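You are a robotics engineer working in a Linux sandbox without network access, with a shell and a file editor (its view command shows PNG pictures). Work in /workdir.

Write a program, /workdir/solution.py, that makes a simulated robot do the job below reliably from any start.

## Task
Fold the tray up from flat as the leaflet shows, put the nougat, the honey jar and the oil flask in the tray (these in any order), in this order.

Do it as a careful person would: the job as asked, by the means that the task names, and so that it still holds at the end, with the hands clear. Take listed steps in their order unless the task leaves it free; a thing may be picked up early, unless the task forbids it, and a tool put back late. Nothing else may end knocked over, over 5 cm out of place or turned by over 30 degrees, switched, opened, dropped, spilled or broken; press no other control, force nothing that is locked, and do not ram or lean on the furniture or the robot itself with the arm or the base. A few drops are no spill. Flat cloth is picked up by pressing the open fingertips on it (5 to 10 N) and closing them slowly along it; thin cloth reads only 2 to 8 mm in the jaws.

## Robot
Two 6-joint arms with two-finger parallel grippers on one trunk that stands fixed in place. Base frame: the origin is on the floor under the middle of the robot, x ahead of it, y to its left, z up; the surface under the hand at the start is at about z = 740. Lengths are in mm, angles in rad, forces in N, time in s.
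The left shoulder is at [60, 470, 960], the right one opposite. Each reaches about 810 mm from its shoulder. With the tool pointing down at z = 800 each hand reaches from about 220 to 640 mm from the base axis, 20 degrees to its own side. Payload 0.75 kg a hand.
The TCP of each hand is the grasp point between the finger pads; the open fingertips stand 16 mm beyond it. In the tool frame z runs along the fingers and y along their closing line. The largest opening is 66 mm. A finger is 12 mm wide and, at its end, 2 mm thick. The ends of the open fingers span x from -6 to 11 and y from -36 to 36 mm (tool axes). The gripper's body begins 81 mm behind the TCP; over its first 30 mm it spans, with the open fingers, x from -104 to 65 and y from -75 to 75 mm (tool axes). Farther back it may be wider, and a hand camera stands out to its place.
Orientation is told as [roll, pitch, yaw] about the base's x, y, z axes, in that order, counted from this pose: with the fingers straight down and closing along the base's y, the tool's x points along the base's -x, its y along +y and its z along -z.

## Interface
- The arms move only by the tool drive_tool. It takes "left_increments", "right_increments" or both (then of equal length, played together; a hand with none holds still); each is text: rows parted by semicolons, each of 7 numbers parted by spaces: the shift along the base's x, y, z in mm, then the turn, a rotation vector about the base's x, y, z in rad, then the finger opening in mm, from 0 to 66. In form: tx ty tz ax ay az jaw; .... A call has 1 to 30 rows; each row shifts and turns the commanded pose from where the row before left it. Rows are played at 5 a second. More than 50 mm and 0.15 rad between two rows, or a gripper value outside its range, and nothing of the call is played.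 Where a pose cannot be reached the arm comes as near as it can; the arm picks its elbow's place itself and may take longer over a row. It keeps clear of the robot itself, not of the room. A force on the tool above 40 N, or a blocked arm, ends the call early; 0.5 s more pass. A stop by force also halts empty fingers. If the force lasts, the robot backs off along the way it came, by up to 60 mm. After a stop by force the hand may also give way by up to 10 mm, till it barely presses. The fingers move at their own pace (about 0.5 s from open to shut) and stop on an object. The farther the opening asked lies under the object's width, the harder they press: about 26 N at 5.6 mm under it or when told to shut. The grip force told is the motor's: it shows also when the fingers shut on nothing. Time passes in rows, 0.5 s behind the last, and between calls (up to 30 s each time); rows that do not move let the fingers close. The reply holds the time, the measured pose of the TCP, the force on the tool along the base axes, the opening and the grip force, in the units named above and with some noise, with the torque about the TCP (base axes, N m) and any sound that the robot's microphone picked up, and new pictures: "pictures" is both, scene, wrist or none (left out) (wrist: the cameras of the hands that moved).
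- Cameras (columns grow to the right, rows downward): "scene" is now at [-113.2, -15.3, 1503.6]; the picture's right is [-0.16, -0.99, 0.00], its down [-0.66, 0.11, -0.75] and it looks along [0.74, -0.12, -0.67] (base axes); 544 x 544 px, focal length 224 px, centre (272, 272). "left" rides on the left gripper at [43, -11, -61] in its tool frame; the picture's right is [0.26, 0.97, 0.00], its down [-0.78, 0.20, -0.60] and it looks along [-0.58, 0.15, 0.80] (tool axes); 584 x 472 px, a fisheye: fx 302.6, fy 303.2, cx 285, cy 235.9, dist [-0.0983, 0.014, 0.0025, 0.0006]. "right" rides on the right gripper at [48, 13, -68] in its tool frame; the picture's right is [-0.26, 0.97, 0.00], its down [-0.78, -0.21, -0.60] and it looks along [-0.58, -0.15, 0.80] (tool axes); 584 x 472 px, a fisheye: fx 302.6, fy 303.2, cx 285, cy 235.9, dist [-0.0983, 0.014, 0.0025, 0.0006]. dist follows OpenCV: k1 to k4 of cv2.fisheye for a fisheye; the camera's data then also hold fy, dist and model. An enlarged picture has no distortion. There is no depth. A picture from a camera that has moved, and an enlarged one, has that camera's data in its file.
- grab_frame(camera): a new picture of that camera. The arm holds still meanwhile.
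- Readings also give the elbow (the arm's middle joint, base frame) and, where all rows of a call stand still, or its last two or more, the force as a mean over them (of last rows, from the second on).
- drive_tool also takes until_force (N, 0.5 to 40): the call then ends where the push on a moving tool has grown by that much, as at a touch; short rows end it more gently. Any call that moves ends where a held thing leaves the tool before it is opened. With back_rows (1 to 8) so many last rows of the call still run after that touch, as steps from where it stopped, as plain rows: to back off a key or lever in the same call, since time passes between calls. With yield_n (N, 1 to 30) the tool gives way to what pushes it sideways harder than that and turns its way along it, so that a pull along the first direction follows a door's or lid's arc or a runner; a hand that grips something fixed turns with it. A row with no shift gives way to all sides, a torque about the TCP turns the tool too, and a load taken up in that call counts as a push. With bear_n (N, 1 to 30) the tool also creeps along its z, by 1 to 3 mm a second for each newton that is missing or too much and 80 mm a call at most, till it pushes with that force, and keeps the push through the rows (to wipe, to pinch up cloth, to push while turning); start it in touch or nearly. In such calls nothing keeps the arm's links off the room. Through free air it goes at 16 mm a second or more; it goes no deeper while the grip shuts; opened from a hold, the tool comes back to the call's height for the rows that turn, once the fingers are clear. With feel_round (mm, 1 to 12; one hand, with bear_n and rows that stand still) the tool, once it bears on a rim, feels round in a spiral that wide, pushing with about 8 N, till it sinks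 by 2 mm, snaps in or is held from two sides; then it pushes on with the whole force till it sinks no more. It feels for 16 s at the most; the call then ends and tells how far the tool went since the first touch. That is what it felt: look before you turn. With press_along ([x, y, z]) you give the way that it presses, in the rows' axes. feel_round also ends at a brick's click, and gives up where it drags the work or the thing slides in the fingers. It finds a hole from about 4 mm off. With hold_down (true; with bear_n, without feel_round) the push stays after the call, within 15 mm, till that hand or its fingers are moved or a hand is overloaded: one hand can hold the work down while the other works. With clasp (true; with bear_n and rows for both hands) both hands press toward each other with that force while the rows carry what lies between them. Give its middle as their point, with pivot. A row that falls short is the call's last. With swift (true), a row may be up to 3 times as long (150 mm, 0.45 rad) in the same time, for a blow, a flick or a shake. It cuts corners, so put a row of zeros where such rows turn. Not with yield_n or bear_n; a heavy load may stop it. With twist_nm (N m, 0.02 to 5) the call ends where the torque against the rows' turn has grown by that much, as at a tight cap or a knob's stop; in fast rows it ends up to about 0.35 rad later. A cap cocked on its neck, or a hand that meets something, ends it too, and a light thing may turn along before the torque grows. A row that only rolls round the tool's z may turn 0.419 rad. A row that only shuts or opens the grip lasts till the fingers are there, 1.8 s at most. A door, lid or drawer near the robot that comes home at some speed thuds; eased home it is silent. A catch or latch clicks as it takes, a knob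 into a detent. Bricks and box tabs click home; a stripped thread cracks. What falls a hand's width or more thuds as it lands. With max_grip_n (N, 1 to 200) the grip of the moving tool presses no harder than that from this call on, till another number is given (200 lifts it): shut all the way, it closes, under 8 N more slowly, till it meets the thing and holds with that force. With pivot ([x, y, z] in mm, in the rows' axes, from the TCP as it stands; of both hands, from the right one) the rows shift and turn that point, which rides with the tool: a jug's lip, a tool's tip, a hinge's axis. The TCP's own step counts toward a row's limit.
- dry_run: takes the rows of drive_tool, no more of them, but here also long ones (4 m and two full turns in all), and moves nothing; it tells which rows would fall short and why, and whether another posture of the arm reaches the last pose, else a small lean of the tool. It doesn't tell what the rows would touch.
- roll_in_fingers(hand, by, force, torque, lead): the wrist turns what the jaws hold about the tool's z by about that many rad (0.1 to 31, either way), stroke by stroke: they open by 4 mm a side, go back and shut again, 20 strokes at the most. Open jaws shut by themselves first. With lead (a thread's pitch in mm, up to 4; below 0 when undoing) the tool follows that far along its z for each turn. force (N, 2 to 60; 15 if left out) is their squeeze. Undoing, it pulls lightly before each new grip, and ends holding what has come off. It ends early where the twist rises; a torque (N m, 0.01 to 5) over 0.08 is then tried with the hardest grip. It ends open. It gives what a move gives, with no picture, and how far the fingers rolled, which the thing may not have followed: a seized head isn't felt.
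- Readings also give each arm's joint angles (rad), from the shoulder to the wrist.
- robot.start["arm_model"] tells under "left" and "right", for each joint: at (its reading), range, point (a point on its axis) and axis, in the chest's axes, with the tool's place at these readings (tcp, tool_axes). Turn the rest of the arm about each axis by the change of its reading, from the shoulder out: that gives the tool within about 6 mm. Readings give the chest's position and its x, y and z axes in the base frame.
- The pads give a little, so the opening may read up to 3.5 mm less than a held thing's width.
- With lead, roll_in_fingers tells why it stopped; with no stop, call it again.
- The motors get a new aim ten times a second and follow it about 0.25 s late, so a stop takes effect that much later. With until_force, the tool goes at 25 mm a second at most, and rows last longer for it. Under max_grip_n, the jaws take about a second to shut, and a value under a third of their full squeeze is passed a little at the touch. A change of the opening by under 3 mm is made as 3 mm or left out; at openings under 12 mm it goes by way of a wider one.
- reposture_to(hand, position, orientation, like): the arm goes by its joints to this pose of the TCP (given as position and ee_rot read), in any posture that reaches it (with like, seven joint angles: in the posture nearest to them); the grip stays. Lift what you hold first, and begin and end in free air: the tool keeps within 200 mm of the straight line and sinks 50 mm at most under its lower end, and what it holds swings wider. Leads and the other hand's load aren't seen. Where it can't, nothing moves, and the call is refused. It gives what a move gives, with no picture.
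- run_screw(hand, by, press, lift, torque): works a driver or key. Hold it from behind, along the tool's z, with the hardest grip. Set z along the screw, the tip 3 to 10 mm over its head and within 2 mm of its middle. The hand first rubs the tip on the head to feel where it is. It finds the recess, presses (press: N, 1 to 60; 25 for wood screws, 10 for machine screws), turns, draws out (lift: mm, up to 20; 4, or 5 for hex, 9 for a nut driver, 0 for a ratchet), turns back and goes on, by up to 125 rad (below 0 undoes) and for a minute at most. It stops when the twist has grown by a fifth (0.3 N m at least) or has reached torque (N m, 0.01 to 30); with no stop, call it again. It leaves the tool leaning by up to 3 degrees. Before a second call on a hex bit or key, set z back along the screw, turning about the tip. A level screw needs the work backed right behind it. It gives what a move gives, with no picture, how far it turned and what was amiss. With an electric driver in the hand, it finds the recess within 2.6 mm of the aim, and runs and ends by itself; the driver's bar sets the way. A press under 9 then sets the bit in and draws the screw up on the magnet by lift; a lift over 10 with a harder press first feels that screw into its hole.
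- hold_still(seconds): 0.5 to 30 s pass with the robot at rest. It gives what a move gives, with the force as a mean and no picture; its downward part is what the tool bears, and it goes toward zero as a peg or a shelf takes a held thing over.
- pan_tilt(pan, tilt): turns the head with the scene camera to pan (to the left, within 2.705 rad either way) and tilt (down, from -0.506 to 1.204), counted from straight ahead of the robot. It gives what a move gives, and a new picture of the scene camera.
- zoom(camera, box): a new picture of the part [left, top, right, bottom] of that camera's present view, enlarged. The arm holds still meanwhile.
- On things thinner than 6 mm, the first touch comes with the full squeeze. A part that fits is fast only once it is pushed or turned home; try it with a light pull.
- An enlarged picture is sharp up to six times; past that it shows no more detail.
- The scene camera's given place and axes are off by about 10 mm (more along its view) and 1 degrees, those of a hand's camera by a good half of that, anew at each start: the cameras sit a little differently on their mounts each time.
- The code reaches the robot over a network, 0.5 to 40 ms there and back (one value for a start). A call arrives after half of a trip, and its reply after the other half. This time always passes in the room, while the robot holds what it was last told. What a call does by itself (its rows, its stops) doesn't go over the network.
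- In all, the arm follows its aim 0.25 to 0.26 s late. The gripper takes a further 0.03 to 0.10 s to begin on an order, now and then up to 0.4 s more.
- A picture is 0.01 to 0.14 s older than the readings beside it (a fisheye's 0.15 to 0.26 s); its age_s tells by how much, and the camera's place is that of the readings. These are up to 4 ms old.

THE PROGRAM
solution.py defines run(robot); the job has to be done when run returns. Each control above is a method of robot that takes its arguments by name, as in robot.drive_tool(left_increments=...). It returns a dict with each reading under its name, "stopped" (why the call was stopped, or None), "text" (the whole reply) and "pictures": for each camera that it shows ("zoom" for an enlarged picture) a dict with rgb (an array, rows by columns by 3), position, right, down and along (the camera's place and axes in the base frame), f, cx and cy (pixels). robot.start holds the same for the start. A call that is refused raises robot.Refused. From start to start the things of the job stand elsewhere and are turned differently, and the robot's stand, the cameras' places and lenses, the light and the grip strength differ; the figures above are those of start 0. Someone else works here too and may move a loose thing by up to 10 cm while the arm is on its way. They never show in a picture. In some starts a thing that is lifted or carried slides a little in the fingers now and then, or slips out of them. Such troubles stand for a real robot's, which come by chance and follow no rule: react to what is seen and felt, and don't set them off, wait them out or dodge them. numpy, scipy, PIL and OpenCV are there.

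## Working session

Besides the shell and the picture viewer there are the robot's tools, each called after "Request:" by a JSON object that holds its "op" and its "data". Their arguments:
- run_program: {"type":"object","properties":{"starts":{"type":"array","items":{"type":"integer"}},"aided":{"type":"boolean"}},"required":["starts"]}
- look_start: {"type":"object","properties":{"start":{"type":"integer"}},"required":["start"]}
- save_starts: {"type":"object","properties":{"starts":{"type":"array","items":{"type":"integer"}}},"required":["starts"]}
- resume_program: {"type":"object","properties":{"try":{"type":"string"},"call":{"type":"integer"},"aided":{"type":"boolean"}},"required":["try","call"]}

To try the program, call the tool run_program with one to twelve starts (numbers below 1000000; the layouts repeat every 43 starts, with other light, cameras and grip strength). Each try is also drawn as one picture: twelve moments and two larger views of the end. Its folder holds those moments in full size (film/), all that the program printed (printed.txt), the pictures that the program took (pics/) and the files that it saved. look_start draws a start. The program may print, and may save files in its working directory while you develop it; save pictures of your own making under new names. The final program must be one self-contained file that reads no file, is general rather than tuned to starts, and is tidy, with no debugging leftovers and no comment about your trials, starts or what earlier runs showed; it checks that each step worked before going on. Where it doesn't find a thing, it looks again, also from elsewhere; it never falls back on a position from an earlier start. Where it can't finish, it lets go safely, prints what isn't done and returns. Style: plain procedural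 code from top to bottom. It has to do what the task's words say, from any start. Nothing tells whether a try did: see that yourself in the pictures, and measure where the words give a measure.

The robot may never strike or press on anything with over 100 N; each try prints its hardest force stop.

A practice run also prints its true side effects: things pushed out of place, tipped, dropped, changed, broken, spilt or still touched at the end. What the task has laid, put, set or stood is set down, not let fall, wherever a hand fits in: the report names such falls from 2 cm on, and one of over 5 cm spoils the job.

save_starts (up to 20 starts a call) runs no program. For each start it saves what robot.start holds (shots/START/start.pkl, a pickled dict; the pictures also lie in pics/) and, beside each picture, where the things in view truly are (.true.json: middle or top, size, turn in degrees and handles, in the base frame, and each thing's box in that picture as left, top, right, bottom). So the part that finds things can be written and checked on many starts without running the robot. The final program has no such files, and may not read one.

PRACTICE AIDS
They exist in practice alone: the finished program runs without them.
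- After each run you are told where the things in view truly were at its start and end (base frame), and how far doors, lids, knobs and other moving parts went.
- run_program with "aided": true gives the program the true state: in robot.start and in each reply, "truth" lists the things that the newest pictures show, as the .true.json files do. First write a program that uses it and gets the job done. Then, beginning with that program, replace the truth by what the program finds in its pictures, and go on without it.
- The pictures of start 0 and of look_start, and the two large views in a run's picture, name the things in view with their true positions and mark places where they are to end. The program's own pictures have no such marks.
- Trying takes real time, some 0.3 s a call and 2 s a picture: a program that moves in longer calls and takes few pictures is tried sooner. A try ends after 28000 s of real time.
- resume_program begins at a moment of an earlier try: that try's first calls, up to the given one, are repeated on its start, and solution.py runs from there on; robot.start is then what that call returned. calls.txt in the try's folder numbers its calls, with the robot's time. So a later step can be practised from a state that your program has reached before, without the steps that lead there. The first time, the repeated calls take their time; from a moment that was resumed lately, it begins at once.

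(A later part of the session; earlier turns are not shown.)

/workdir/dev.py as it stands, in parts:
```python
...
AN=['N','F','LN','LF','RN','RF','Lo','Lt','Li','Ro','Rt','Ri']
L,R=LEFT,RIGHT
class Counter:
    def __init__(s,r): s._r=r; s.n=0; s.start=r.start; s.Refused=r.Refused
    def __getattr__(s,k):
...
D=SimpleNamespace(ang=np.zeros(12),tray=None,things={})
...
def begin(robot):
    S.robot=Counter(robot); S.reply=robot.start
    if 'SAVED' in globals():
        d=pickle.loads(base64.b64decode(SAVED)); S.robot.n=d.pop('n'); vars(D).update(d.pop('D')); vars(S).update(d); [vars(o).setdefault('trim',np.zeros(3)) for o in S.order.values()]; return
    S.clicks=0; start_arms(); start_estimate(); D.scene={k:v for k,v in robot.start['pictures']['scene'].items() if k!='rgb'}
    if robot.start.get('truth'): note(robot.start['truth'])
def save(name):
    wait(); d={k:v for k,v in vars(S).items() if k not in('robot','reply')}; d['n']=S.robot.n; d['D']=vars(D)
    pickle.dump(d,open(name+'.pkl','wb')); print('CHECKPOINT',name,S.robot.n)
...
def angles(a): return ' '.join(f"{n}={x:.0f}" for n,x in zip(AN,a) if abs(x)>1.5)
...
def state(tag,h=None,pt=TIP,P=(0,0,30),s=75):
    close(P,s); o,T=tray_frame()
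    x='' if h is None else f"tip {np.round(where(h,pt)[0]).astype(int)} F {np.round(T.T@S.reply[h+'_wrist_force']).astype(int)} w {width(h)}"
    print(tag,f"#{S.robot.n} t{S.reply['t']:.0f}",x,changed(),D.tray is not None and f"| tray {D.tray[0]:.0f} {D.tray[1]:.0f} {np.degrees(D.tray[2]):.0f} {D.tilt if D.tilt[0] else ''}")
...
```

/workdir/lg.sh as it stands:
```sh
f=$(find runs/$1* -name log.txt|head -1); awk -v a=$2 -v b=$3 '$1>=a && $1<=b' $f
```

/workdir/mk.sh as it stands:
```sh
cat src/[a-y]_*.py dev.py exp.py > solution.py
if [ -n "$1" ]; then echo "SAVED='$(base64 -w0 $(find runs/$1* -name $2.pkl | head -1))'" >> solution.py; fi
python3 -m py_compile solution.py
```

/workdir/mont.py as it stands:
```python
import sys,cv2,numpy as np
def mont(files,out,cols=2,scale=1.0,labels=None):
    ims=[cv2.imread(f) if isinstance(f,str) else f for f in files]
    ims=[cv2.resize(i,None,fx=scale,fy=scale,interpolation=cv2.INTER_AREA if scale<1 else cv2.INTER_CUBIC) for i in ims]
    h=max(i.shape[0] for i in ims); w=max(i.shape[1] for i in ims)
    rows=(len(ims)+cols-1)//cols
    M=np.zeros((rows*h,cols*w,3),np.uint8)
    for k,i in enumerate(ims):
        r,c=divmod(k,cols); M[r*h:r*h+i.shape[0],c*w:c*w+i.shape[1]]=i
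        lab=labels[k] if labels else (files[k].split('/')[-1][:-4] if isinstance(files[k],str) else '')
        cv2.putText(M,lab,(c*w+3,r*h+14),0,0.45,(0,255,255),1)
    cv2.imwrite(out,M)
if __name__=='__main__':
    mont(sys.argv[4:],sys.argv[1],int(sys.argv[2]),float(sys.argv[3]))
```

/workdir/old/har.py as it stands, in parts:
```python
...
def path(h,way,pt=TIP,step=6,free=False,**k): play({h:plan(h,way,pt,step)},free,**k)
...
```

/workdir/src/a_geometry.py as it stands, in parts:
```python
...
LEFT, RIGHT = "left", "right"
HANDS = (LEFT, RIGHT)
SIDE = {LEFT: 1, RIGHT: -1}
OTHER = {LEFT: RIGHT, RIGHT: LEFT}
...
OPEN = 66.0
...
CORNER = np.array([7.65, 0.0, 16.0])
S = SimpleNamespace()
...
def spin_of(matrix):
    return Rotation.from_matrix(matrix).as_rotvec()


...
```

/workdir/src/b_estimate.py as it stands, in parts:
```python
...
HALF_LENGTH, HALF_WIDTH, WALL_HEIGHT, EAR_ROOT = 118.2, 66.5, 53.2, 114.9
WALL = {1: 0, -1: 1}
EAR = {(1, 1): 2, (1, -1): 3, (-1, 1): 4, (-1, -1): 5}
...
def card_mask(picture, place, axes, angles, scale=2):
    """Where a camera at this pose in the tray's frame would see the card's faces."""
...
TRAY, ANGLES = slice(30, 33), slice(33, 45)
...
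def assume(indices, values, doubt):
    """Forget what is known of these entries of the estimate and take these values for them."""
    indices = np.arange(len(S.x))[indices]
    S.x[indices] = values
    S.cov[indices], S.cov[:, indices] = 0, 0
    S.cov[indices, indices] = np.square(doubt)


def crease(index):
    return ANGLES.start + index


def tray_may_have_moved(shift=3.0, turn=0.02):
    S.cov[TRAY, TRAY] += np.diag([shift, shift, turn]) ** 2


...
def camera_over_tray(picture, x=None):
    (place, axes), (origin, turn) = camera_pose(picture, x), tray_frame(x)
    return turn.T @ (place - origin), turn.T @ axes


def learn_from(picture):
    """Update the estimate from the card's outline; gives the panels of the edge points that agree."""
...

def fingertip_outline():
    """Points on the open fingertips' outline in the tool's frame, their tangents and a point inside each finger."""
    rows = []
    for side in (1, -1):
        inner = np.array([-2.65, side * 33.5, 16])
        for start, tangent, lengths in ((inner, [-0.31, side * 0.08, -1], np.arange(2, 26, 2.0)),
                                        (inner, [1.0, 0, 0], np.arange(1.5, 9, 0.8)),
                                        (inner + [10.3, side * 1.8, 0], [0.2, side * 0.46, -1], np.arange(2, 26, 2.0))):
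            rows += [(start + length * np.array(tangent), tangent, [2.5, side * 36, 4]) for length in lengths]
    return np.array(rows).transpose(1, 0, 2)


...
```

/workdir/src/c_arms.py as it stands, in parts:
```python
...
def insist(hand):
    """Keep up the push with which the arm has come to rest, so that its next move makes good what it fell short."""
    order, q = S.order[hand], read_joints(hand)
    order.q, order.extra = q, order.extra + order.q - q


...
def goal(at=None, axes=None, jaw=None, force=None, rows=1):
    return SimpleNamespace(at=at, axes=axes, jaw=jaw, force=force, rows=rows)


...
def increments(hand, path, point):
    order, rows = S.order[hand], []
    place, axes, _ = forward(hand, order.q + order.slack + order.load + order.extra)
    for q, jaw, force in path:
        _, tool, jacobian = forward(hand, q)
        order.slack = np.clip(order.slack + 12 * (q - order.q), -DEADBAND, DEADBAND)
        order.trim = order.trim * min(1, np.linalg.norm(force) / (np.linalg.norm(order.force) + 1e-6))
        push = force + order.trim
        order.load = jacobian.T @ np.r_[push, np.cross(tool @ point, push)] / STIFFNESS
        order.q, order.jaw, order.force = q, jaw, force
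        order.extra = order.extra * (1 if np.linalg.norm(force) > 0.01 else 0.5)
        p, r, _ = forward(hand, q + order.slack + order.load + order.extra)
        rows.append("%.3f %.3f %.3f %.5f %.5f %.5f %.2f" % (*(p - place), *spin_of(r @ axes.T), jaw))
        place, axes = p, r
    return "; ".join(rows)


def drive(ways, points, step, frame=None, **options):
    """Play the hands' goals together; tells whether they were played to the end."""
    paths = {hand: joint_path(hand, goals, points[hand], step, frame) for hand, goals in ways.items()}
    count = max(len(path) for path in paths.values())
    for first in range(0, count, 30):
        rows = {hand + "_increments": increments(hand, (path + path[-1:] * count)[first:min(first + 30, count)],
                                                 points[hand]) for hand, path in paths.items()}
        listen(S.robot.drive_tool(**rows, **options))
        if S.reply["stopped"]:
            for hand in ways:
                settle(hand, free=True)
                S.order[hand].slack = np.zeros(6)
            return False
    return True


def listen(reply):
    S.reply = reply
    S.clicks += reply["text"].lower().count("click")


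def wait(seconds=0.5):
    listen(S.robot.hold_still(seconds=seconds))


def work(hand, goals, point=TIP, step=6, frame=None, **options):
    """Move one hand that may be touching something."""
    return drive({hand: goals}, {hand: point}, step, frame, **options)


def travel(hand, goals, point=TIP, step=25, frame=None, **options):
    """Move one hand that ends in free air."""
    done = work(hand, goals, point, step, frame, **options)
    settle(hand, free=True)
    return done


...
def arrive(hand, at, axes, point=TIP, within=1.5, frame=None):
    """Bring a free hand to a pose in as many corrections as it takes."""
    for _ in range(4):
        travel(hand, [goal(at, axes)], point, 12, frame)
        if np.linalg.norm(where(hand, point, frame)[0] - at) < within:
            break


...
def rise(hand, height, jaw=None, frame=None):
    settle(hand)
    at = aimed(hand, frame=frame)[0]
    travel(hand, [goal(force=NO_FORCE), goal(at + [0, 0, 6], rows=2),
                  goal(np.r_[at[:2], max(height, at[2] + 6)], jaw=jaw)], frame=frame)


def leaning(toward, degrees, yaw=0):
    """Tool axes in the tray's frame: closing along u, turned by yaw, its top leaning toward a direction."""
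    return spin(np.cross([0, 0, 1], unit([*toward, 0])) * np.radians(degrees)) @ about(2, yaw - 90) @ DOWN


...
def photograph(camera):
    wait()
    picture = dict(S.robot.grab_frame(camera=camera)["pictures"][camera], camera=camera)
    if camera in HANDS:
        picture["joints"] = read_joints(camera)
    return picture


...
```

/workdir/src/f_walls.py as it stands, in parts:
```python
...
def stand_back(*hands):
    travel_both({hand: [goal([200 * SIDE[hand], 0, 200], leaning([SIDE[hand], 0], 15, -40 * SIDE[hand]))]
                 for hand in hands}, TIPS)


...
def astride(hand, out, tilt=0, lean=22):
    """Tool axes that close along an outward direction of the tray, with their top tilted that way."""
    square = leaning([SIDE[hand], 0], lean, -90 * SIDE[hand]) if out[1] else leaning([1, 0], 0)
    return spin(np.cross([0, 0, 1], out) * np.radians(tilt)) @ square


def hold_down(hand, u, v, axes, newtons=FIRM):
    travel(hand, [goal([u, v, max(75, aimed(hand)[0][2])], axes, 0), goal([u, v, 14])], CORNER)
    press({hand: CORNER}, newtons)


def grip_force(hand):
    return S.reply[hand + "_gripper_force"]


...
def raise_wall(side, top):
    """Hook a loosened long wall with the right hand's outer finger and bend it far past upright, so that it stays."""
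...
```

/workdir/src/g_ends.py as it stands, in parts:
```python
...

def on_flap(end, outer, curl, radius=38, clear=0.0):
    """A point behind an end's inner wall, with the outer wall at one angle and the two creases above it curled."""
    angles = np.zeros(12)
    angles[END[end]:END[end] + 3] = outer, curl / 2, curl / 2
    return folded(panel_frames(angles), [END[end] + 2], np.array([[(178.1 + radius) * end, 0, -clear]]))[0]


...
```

View /workdir/tmp/m.png

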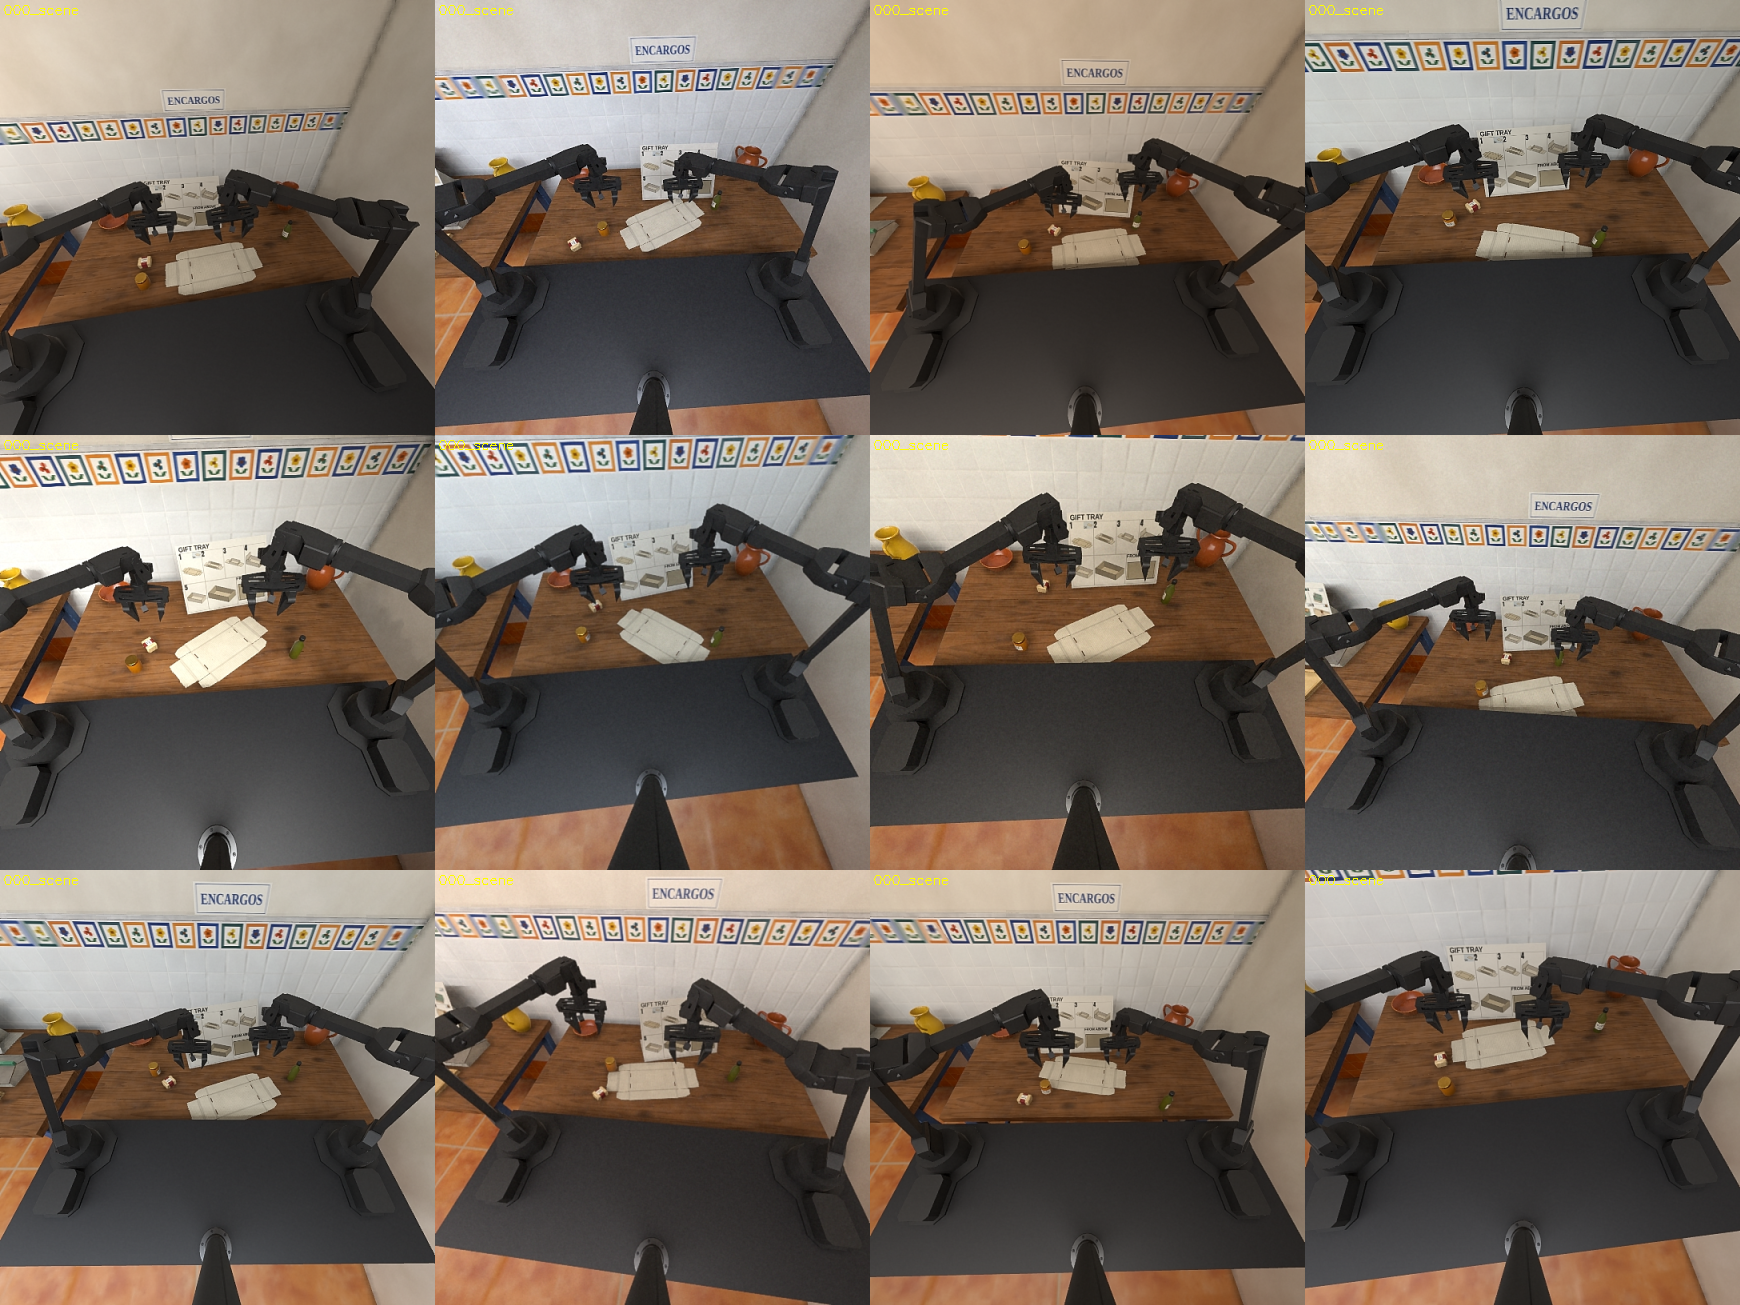

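```bash
cd /workdir && python3 - <<'EOF'
import re
p='src/b_estimate.py'; s=open(p).read()
s=s.replace('''def fingertip_outline():''','''def card_or_wood(rgb):
    """For each pixel 1 where it shows pale card, -1 where it shows wood, and 0 elsewhere."""
    red, _, blue = cv2.GaussianBlur(rgb.astype(np.float32), (0, 0), 1).transpose(2, 0, 1)
    pale = blue > 0.62 * red
    pale &= red > 0.42 * np.percentile(red, 98)
    return pale * 1.0 - ((red > 1.7 * blue) & (red > 25))


def recognise(picture, first, shapes, doubt):
    """Take that one of several shapes of the creases from the first on which covers card best and leaves wood bare."""
    signs, (place, axes), angles, scores = card_or_wood(picture["rgb"]), camera_over_tray(picture), S.x[ANGLES].copy(), []
    shapes = np.array(shapes, float).reshape(len(shapes), -1)
    indices = first + np.arange(shapes.shape[1])
    for shape in shapes:
        angles[indices] = shape
        scores.append((signs * card_mask(picture, place, axes, angles, 1)).sum())
    scores[0] += 250
    DEBUG('recognise', first, np.round(np.array(scores) - scores[0]))
    assume(crease(indices), shapes[np.argmax(scores)], doubt)
    learn_from(picture)
    return S.x[crease(indices)]


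def fingertip_outline():''')
open(p,'w').write(s)
p='src/c_arms.py'; s=open(p).read()
s=s.replace('''        rows.append("%.3f %.3f %.3f %.5f %.5f %.5f %.2f" % (*(p - place), *spin_of(r @ axes.T), jaw))
        place, axes = p, r
    return "; ".join(rows)
''','''        rows.append(np.r_[p - place, spin_of(r @ axes.T), jaw])
        place, axes = p, r
    return np.array(rows)
''')
old=s[s.index('    count = max(len(path) for path in paths.values())'):s.index('        if S.reply["stopped"]:')]
new='''    count = max(len(path) for path in paths.values())
    rows = {hand: increments(hand, (path + path[-1:] * count)[:count], points[hand]) for hand, path in paths.items()}
    parts = np.max([np.linalg.norm(r[:, :6].reshape(-1, 2, 3), axis=2) / [45, 0.14] for r in rows.values()], (0, 2))
    parts = parts.astype(int) + 1
    rows = {hand: np.repeat(np.c_[r[:, :6] / parts[:, None], r[:, 6]], parts, 0) for hand, r in rows.items()}
    for first in range(0, parts.sum(), 30):
        texts = {hand + "_increments": "; ".join(" ".join("%.5f" % value for value in row) for row in r[first:first + 30])
                 for hand, r in rows.items()}
        listen(S.robot.drive_tool(**texts, **options))
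'''
s=s.replace(old,new)
open(p,'w').write(s)
s=open('dev.py').read()
s=s.replace("L,R=LEFT,RIGHT\n","L,R=LEFT,RIGHT\nDEBUG=print\n")
open('dev.py','w').write(s)
p='src/g_ends.py'; s=open(p).read()
a=s.index('SHANK ='); b=s.index('def on_flap')
s=s[:a]+'''ACROSS = np.array([0.0, 1.0, 0.0])


def hold_base(hand, u, lean):
    """Hold the tray by its base, from above its walls."""
    axes = leaning([SIDE[hand], 0], lean)
    travel(hand, [goal([u, 0, 100], axes, 0)], CORNER)
    hold_down(hand, u, 0, axes)


def view_end(hand):
    travel(hand, [goal([205 * SIDE[hand], 0, 125], astride(hand, ACROSS, lean=15), OPEN)])
    tray_may_have_moved()
    for index in WALL.values():
        S.cov[crease(index), crease(index)] += 4 ** 2
    return photograph(hand)


def iron_ear(hand, side):
    """Sweep an ear round with the inner finger, while the outer one backs the wall, till it springs back to square."""
    end, axes = SIDE[hand], astride(hand, side * ACROSS, lean=25)

    def stop(u, inner, gap, height=30):
        return goal(np.array([u * end, side * (inner + gap / 2), height]), axes, gap - 1)

    clear = 85 + WALL_HEIGHT * np.cos(np.radians(S.x[crease(WALL[side])]))
    first, last = stop(145, clear, 14), stop(78, 41, 27)
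    travel(hand, [stop(150, clear, 14, 100), stop(145, clear, 14, 65)], CORNER)
    arrive(hand, first.at, axes, CORNER, 3)
    back = [stop(85, 38, 36), stop(98, 36, 44), stop(122, 35, 52)]
    work(hand, [stop(145, 72, 26), stop(143, 55, 38), stop(138, 39, 50)] + back[::-1] + [last], CORNER, max_grip_n=20)
    for _ in range(2):
        insist(hand)
        work(hand, [last], CORNER)
    wait(5); state(f'ironed g{grip_force(hand)}',hand,CORNER)
    travel(hand, back + [stop(135, 35, 52)], CORNER, 8)
    rise(hand, 100)


def fold_ear(hand, side):
    index = EAR[SIDE[hand], side]
    iron_ear(hand, side)
    assume([crease(index)], 86, 5)
    picture = view_end(hand)
    learn_from(picture)
    r=recognise(picture, index, [86, 0, 15, 30, 45], 5)[0]
    state('ear done '+angles(S.x[ANGLES])+' :')
    return r > 65


'''+s[b:]
open(p,'w').write(s)
EOF
cat > exp.py <<'EOF'
def run(robot):
    begin(robot)
    raise_wall(1,150)
    save('walls')
    for hand in HANDS:
        stand_back(hand)
        hold_base(OTHER[hand],-10*SIDE[hand],20)
        learn_from(view_end(hand))
        for side in(1,-1): print(fold_ear(hand,side))
        rise(OTHER[hand],100)
    save('ears')
EOF
sh mk.sh 043_start14 walls
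```

```text
(no output)
```

Request:
{"op": "resume_program", "data": {"try": "043_start14", "call": 213, "aided": true}}

```text
start 14: the program ran to its end; ended at 398 s after 104 calls; force stops 1, the hardest at 40 N; side effects: none; picture: runs/053_start14/film.png
truly, at the start (base frame, mm): tray middle [375.0, 17.0, 741.0], turned -72.0 degrees; nougat middle [591.0, 193.0, 756.0], turned -134.0 degrees; tray inside top [379.0, 18.0, 743.0], turned -72.0 degrees; honey jar middle [378.0, 412.0, 772.0], turned -175.0 degrees; oil flask middle [362.0, -396.0, 803.0], turned -42.0 degrees; tray front wall middle [287.0, -12.0, 741.0], turned to 0.0 degrees (shut 90.0, open 0.0); tray right front ear middle [333.0, -149.0, 741.0], turned to 0.0 degrees (shut 90.0, open 0.0); tray left wall top middle [321.0, 183.0, 741.0], turned to 0.0 degrees (shut 90.0, open 0.0); tray left inner wall middle [312.0, 211.0, 741.0], turned to 0.0 degrees (shut 90.0, open 0.0); tray left outer wall middle [330.0, 155.0, 741.0], turned to 0.0 degrees (shut 90.0, open 0.0); tray left front ear middle [243.0, 126.0, 741.0], turned to 0.0 degrees (shut 90.0, open 0.0); tray right outer wall middle [421.0, -121.0, 741.0], turned to 0.0 degrees (shut 90.0, open 0.0); tray right wall top middle [430.0, -149.0, 741.0], turned to 0.0 degrees (shut 90.0, open 0.0); tray left back ear middle [418.0, 183.0, 741.0], turned to 0.0 degrees (shut 90.0, open 0.0); tray right inner wall middle [439.0, -177.0, 741.0], turned to 0.0 degrees (shut 90.0, open 0.0); tray right back ear middle [508.0, -92.0, 741.0], turned to 0.0 degrees (shut 90.0, open 0.0)
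truly, at the end (base frame, mm): tray middle [383.0, 79.0, 741.0], turned -135.0 degrees; nougat middle [686.0, 121.0, 756.0], turned -138.0 degrees; tray inside top [385.0, 76.0, 743.0], turned -135.0 degrees; honey jar middle [378.0, 412.0, 772.0], turned -175.0 degrees; oil flask middle [362.0, -396.0, 803.0], turned -42.0 degrees; tray back wall middle [434.0, 27.0, 767.0], turned to 75.1 degrees (shut 90.0, open 0.0); tray right back ear middle [332.0, -75.0, 766.0], turned to 0.5 degrees (shut 90.0, open 0.0); tray front wall middle [333.0, 128.0, 768.0], turned to 82.9 degrees (shut 90.0, open 0.0); tray right outer wall middle [280.0, -24.0, 742.0], turned to 0.6 degrees (shut 90.0, open 0.0); tray right wall top middle [259.0, -45.0, 742.0], turned to 0.1 degrees (shut 90.0, open 0.0); tray right front ear middle [231.0, 27.0, 767.0], turned to -1.2 degrees (shut 90.0, open 0.0); tray left back ear middle [537.0, 129.0, 766.0], turned to -0.3 degrees (shut 90.0, open 0.0); tray right inner wall middle [238.0, -65.0, 742.0], turned to -0.0 degrees (shut 90.0, open 0.0); tray left outer wall middle [485.0, 181.0, 742.0], turned to 0.4 degrees (shut 90.0, open 0.0); tray left front ear middle [426.0, 237.0, 765.0], turned to -23.5 degrees (shut 90.0, open 0.0); tray left wall top middle [506.0, 202.0, 742.0], turned to -0.3 degrees (shut 90.0, open 0.0)
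truly, parts that move: tray front wall turns from 90 (shut) to 0 (open) degrees: 0 at the start, 0 to 139.8 on the way, 82.9 at the end; tray right front ear turns from 90 (shut) to 0 (open) degrees: 0 at the start, -10.9 to 0 on the way, -1.2 at the end; tray left wall top turns from 90 (shut) to 0 (open) degrees: 0 at the start, -0.9 to 0.8 on the way, -0.3 at the end; tray left inner wall turns from 90 (shut) to 0 (open) degrees: 0 at the start, -0.6 to 0.2 on the way, -0.5 at the end; tray left outer wall turns from 90 (shut) to 0 (open) degrees: 0 at the start, -1 to 0.4 on the way, 0.4 at the end; tray left front ear turns from 90 (shut) to 0 (open) degrees: 0 at the start, -46.7 to 5.4 on the way, -23.5 at the end; tray right outer wall turns from 90 (shut) to 0 (open) degrees: 0 at the start, 0 to 2.1 on the way, 0.6 at the end; tray right wall top turns from 90 (shut) to 0 (open) degrees: 0 at the start, 0 to 0.1 on the way, 0.1 at the end
top #239 t266 tip [-23  31  31] F [-3  9 23] w 53.3 N=140 F=75 LN=-11 RN=-11 | tray 386 0 91 
back #243 t272 tip [-28  88  83] F [ 0 -1 -4] w 52.3 N=83 LN=-1 RN=-1 | tray 386 0 91 
CHECKPOINT walls 244
ironed g0.0 #260 t304 tip [100  45  18] F [17  5 -6] w 26.1 N=114 LN=3 | tray 406 -16 87 
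  # 262 stopped stopped in row 6 (left hand): the force on the tool passed its limit at 40 N (the readings
recognise 2 [    0. -1882.  -412.  -277.  -288.]
ear done N=83 F=74 LN=86 : #266 t311  N=94 LN=-9 Lo=-1 Ro=2 | tray 396 73 69 (34, 789.0)
True
ironed g0.1 #274 t328 tip [ 82 -57  27] F [ 1 -3 -2] w 26.0 N=137 LN=-46 RN=-4 Lo=0 Ro=0 | tray 392 -25 36 (5, 747.0)
recognise 3 [   0. 1834.  803.  -26. -253.]
ear done N=83 F=74 LN=86 : #280 t334  N=83 F=64 LN=-24 RN=-1 | tray 383 79 45 
False
ironed g0.3 #296 t366 tip [-78  54  29] F [ 0 -1 -3] w 25.2 F=75 RF=3 | tray 384 77 45 
recognise 4 [    0. -1465.  -405.  -260.  -261.]
ear done N=83 F=74 LN=86 RN=86 : #302 t373  RF=0 | tray 384 77 45 
True
ironed g0.2 #309 t389 tip [-80 -52  24] F [ 4 -5 -2] w 27.6  | tray 384 77 45 
recognise 5 [    0. -2406. -1266.  -420.  -257.]
ear done N=83 F=74 LN=86 RN=86 RF=86 : #315 t395   | tray 384 77 45 
True
CHECKPOINT ears 317
```

```bash
cd /workdir && sh lg.sh 053 245 262; cd runs/053_start14/pics; ls *.png | tail -22 | head -8; python3 ../../../mont.py /workdir/tmp/m.png 3 1 $(ls *.png | tail -17 | head -3)
```

```text
245 stand_back l n11 aim 200 -0 200 err -3.9 -4.2 13.3 rot -1.7 -1.1 -0.3 F 0 0 0 | -4 -5 0 jaw 0 0.0 2 
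246 hold_base r n18 aim -10 -0 100 err 1.6 -2.4 5.4 rot -1.0 2.7 -0.1 F 0 0 0 | -6 5 -0 jaw 0 0.0 21 
247 hold_down r n5 aim -10 0 14 err -2.2 -2.4 -0.6 rot -0.0 -0.0 -0.4 F 0 0 0 | 1 -2 2 jaw 0 0.0 21 
248 hold_down r n4 aim -12 -2 2 err -0.4 -0.6 0.5 rot 0.2 -0.0 -0.1 F 0 0 -8 0 0 0| -7 5 15 jaw 0 0.0 21 
249 hold_down r n1 aim -13 -3 2 err 0.0 0.1 -0.2 rot -0.1 0.2 -0.0 F 0 0 -25 -1 1 10| -0 -1 23 jaw 0 0.0 21 
250 view_end l n10 aim 205 0 125 err 0.1 1.1 4.2 rot 0.7 0.6 0.3 F 0 0 0 | -1 -1 3 jaw 66 66.0 0 
253 iron_ear l n7 aim 145 98 65 err 4.5 1.6 -0.5 rot -0.0 0.0 -0.0 F 0 0 0 | 1 0 1 jaw 13 12.7 0 
254 iron_ear l n3 aim 145 98 30 err 2.8 1.4 -0.9 rot 0.1 -0.4 0.3 F 0 0 0 | 2 1 2 jaw 13 12.7 0 
255 iron_ear l n1 aim 145 98 30 err 0.5 0.7 -2.0 rot 0.1 -0.1 -0.1 F 0 0 0 | 3 4 2 jaw 13 12.7 0 
256 iron_ear l n20 aim 78 55 30 err 24.7 -7.7 -11.7 rot 2.8 -2.4 4.3 F 0 0 0 | 27 12 11 jaw 26 25.4 0 
257 iron_ear l n5 aim 78 55 30 err 23.2 -9.3 -11.9 rot 2.1 -1.9 3.6 F 0 0 0 | 18 5 -8 jaw 26 26.1 0 
258 iron_ear l n5 aim 78 55 30 err 22.8 -9.3 -12.0 rot 2.1 -2.0 3.9 F 0 0 0 | 18 5 -7 jaw 26 26.3 0 
261 iron_ear l n9 aim 135 61 30 err -7.6 12.2 -8.8 rot 0.3 -0.5 -2.5 F 0 0 0 | -14 -6 -13 jaw 51 51.4 0 
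262 rise l n6 aim 123 73 100 err 10.6 2.3 -50.7 rot 3.4 -2.9 1.7 F 0 0 0 | 0 -1 -1 jaw 51 51.1 0 STOP
252_right.png
259_right.png
277_zoom.png
281_zoom.png
291_left.png
300_zoom.png
305_left.png
306_zoom.png
```

View /workdir/tmp/m.png

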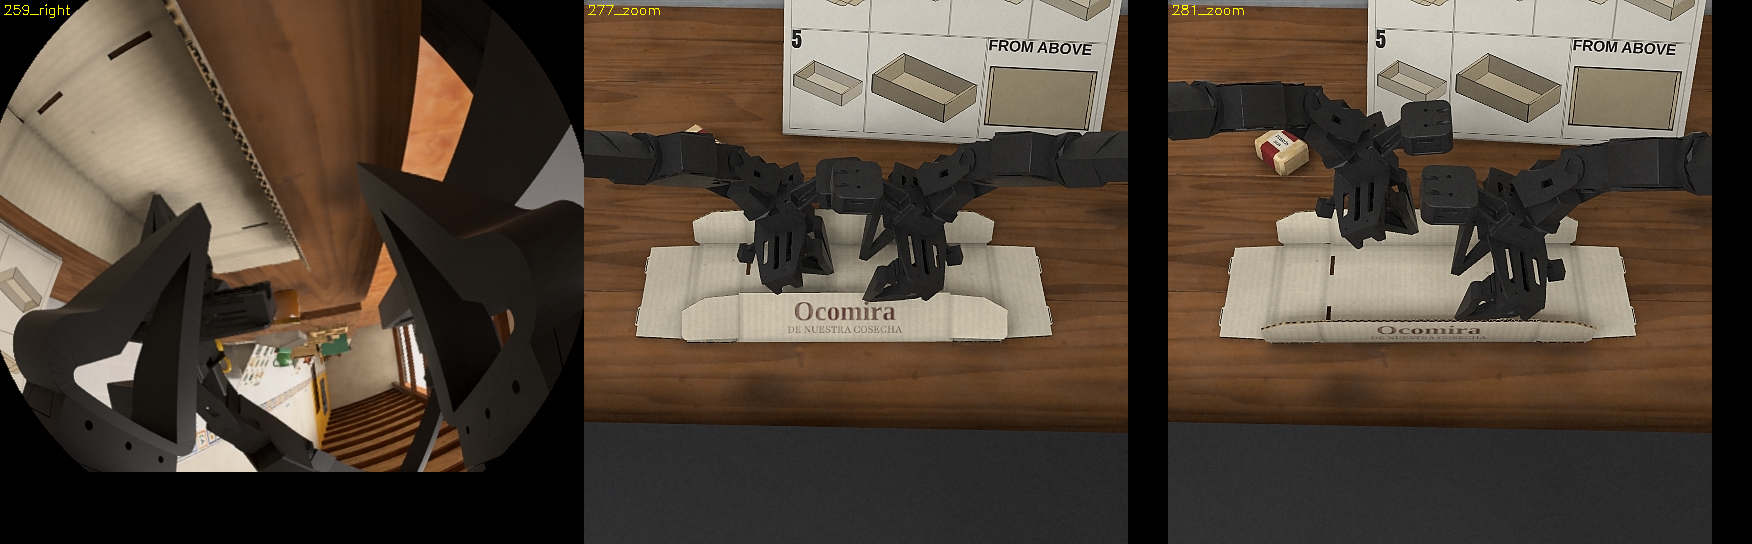

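```bash
cd /workdir/runs/053_start14/pics; python3 ../../../mont.py /workdir/tmp/m.png 2 1 291_left.png 300_zoom.png
```

```text
(no output)
```

View /workdir/tmp/m.png

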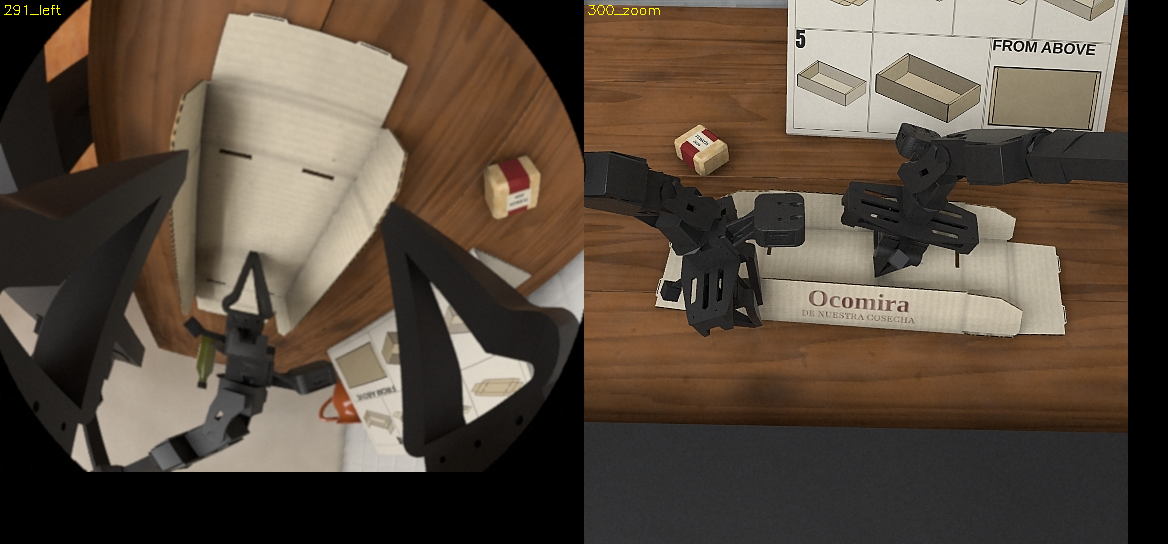

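```bash
cd /workdir && python3 - <<'EOF'
p='src/g_ends.py'; s=open(p).read()
a=s.index('def iron_ear'); b=s.index('def fold_ear')
s=s[:a]+'''def crack_ear(hand, side):
    """Draw an ear in with the outer fingertip, low down, where the pull does not tip the wall over."""
    end, axes = SIDE[hand], astride(hand, side * ACROSS, 12, 25)

    def stop(u, outer, gap, height=22):
        return goal(np.array([u * end, side * (outer - gap / 2), height + (gap - 40) / 10]), axes, gap - 1)

    travel(hand, [stop(160, 112, 60, 90), stop(155, 102, 60, 45)], LEAD)
    arrive(hand, stop(152, 92, 60).at, axes, LEAD, 3)
    work(hand, [stop(152, 62, 52), stop(149, 44, 44), stop(138, 29, 36), stop(122, 25, 30), stop(112, 25, 30)], LEAD)
    wait(2); state(f'cracked',hand,LEAD)
    travel(hand, [stop(140, 25, 30), stop(180, 25, 30, 30)], LEAD, 10)


def iron_ear(hand, side):
    """Sweep an ear round with the inner finger, while the outer one backs the wall, till it springs back to square."""
    end, axes = SIDE[hand], astride(hand, side * ACROSS, lean=25)

    def stop(u, inner, gap):
        return goal(np.array([u * end, side * (inner + gap / 2), 32]), axes, gap - 1)

    back, last = [stop(85, 38, 36), stop(98, 36, 44), stop(125, 37, 52)], stop(78, 41, 27)
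    travel(hand, [stop(180, 44, 52)], LEAD, 12)
    work(hand, [stop(150, 42, 52)] + back[::-1] + [last], LEAD, max_grip_n=20)
    for _ in range(2):
        insist(hand)
        work(hand, [last], LEAD)
    wait(5); state(f'ironed g{grip_force(hand)}',hand,LEAD)
    travel(hand, back, LEAD, 8)
    rise(hand, 100)


'''+s[b:]
s=s.replace('''    iron_ear(hand, side)
''','''    crack_ear(hand, side)
    iron_ear(hand, side)
''').replace('ACROSS = np.array([0.0, 1.0, 0.0])','ACROSS = np.array([0.0, 1.0, 0.0])\nLEAD = np.array([-2.65, 0.0, 16.0])')
open(p,'w').write(s)
EOF
cat > exp.py <<'EOF'
def run(robot):
    begin(robot)
    for hand in HANDS:
        stand_back(hand)
        hold_base(OTHER[hand],-10*SIDE[hand],25)
        learn_from(view_end(hand))
        for side in(1,-1):
            if not fold_ear(hand,side) or D.ang[EAR[SIDE[hand],side]]<60: return
        rise(OTHER[hand],100)
    save('ears')
EOF
sh mk.sh 053_start14 walls
```

```text
(no output)
```

Request:
{"op": "resume_program", "data": {"try": "053_start14", "call": 244, "aided": true}}

```text
start 14: the program ran to its end; ended at 437 s after 96 calls; force stops 0; side effects: none; picture: runs/054_start14/film.png
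truly, at the start (base frame, mm): tray middle [375.0, 17.0, 741.0], turned -72.0 degrees; nougat middle [591.0, 193.0, 756.0], turned -134.0 degrees; tray inside top [379.0, 18.0, 743.0], turned -72.0 degrees; honey jar middle [378.0, 412.0, 772.0], turned -175.0 degrees; oil flask middle [362.0, -396.0, 803.0], turned -42.0 degrees; tray front wall middle [287.0, -12.0, 741.0], turned to 0.0 degrees (shut 90.0, open 0.0); tray right front ear middle [333.0, -149.0, 741.0], turned to 0.0 degrees (shut 90.0, open 0.0); tray left wall top middle [321.0, 183.0, 741.0], turned to 0.0 degrees (shut 90.0, open 0.0); tray left inner wall middle [312.0, 211.0, 741.0], turned to 0.0 degrees (shut 90.0, open 0.0); tray left outer wall middle [330.0, 155.0, 741.0], turned to 0.0 degrees (shut 90.0, open 0.0); tray left front ear middle [243.0, 126.0, 741.0], turned to 0.0 degrees (shut 90.0, open 0.0); tray right outer wall middle [421.0, -121.0, 741.0], turned to 0.0 degrees (shut 90.0, open 0.0); tray right wall top middle [430.0, -149.0, 741.0], turned to 0.0 degrees (shut 90.0, open 0.0); tray left back ear middle [418.0, 183.0, 741.0], turned to 0.0 degrees (shut 90.0, open 0.0); tray right inner wall middle [439.0, -177.0, 741.0], turned to 0.0 degrees (shut 90.0, open 0.0); tray right back ear middle [508.0, -92.0, 741.0], turned to 0.0 degrees (shut 90.0, open 0.0)
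truly, at the end (base frame, mm): tray middle [385.0, -2.0, 741.0], turned -89.0 degrees; nougat middle [591.0, 193.0, 756.0], turned -134.0 degrees; tray inside top [389.0, -1.0, 743.0], turned -89.0 degrees; honey jar middle [378.0, 412.0, 772.0], turned -175.0 degrees; oil flask middle [362.0, -396.0, 803.0], turned -42.0 degrees; tray back wall middle [458.0, 0.0, 767.0], turned to 75.1 degrees (shut 90.0, open 0.0); tray front wall middle [314.0, -3.0, 768.0], turned to 81.0 degrees (shut 90.0, open 0.0); tray left back ear middle [427.0, 117.0, 774.0], turned to 84.1 degrees (shut 90.0, open 0.0); tray left front ear middle [341.0, 113.0, 771.0], turned to 88.4 degrees (shut 90.0, open 0.0); tray right inner wall middle [390.0, -206.0, 742.0], turned to -0.0 degrees (shut 90.0, open 0.0); tray right wall top middle [389.0, -176.0, 742.0], turned to 0.1 degrees (shut 90.0, open 0.0); tray right back ear middle [432.0, -117.0, 774.0], turned to 87.0 degrees (shut 90.0, open 0.0); tray right front ear middle [347.0, -118.0, 771.0], turned to 88.6 degrees (shut 90.0, open 0.0); tray right outer wall middle [389.0, -147.0, 742.0], turned to 0.0 degrees (shut 90.0, open 0.0); tray left outer wall middle [381.0, 143.0, 742.0], turned to 0.1 degrees (shut 90.0, open 0.0); tray left wall top middle [381.0, 173.0, 742.0], turned to 0.1 degrees (shut 90.0, open 0.0)
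truly, parts that move: tray front wall turns from 90 (shut) to 0 (open) degrees: 0 at the start, 0 to 139.8 on the way, 81 at the end; tray right front ear turns from 90 (shut) to 0 (open) degrees: 0 at the start, -10.9 to 151.2 on the way, 88.6 at the end; tray left wall top turns from 90 (shut) to 0 (open) degrees: 0 at the start, 0 to 0.1 on the way, 0.1 at the end; tray left inner wall turns from 90 (shut) to 0 (open) degrees: 0 at the start, 0 to 0 on the way, -0 at the end; tray left outer wall turns from 90 (shut) to 0 (open) degrees: 0 at the start, 0 to 0.3 on the way, 0.1 at the end; tray left front ear turns from 90 (shut) to 0 (open) degrees: 0 at the start, -10.9 to 150.5 on the way, 88.4 at the end; tray right outer wall turns from 90 (shut) to 0 (open) degrees: 0 at the start, 0 to 0 on the way, 0 at the end; tray right wall top turns from 90 (shut) to 0 (open) degrees: 0 at the start, 0 to 0.1 on the way, 0.1 at the end
cracked #258 t297 tip [112   9  19] F [4 3 2] w 30.6 LN=95 | tray 386 0 91 
ironed g1.2 #265 t312 tip [77 55 32] F [ 1  3 -2] w 24.4 N=89 LN=150 | tray 386 0 91 
recognise 2 [    0. -1549.  -503.  -259.  -257.]
ear done N=82 F=74 LN=86 : #271 t319  N=81 LN=88 | tray 386 0 91 
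cracked #278 t330 tip [115 -12  22] F [4 6 2] w 29.0 LF=92 | tray 386 0 91 
ironed g1.1 #285 t346 tip [ 81 -57  31] F [-3 -5 -3] w 24.7 F=88 LF=148 | tray 386 0 91 
recognise 3 [    0. -2456. -1319.  -472.  -281.]
ear done N=81 F=75 LN=86 LF=86 : #291 t353  F=75 LF=84 | tray 386 0 91 
cracked #307 t379 tip [-115   11   20] F [-3  2  2] w 27.9 RN=93 | tray 386 -2 91 
ironed g1.6 #314 t395 tip [-76  55  33] F [ 0  2 -2] w 24.6 N=91 RN=151 | tray 386 -2 91 
recognise 4 [    0. -1563.  -484.  -267.  -258.]
ear done N=81 F=74 LN=86 LF=86 RN=86 : #320 t401  N=81 RN=89 | tray 386 -2 91 
cracked #325 t411 tip [-115  -11   19] F [-4  5  3] w 29.2 F=72 RF=90 | tray 386 -2 91 
ironed g1.3 #332 t428 tip [-81 -58  31] F [ 2 -4 -3] w 24.7 F=86 RF=148 | tray 386 -2 91 
recognise 5 [    0. -2433. -1262.  -405.  -265.]
ear done N=81 F=74 LN=86 LF=86 RN=86 RF=86 : #338 t434  F=75 RF=87 | tray 386 -2 91 
CHECKPOINT ears 340
```

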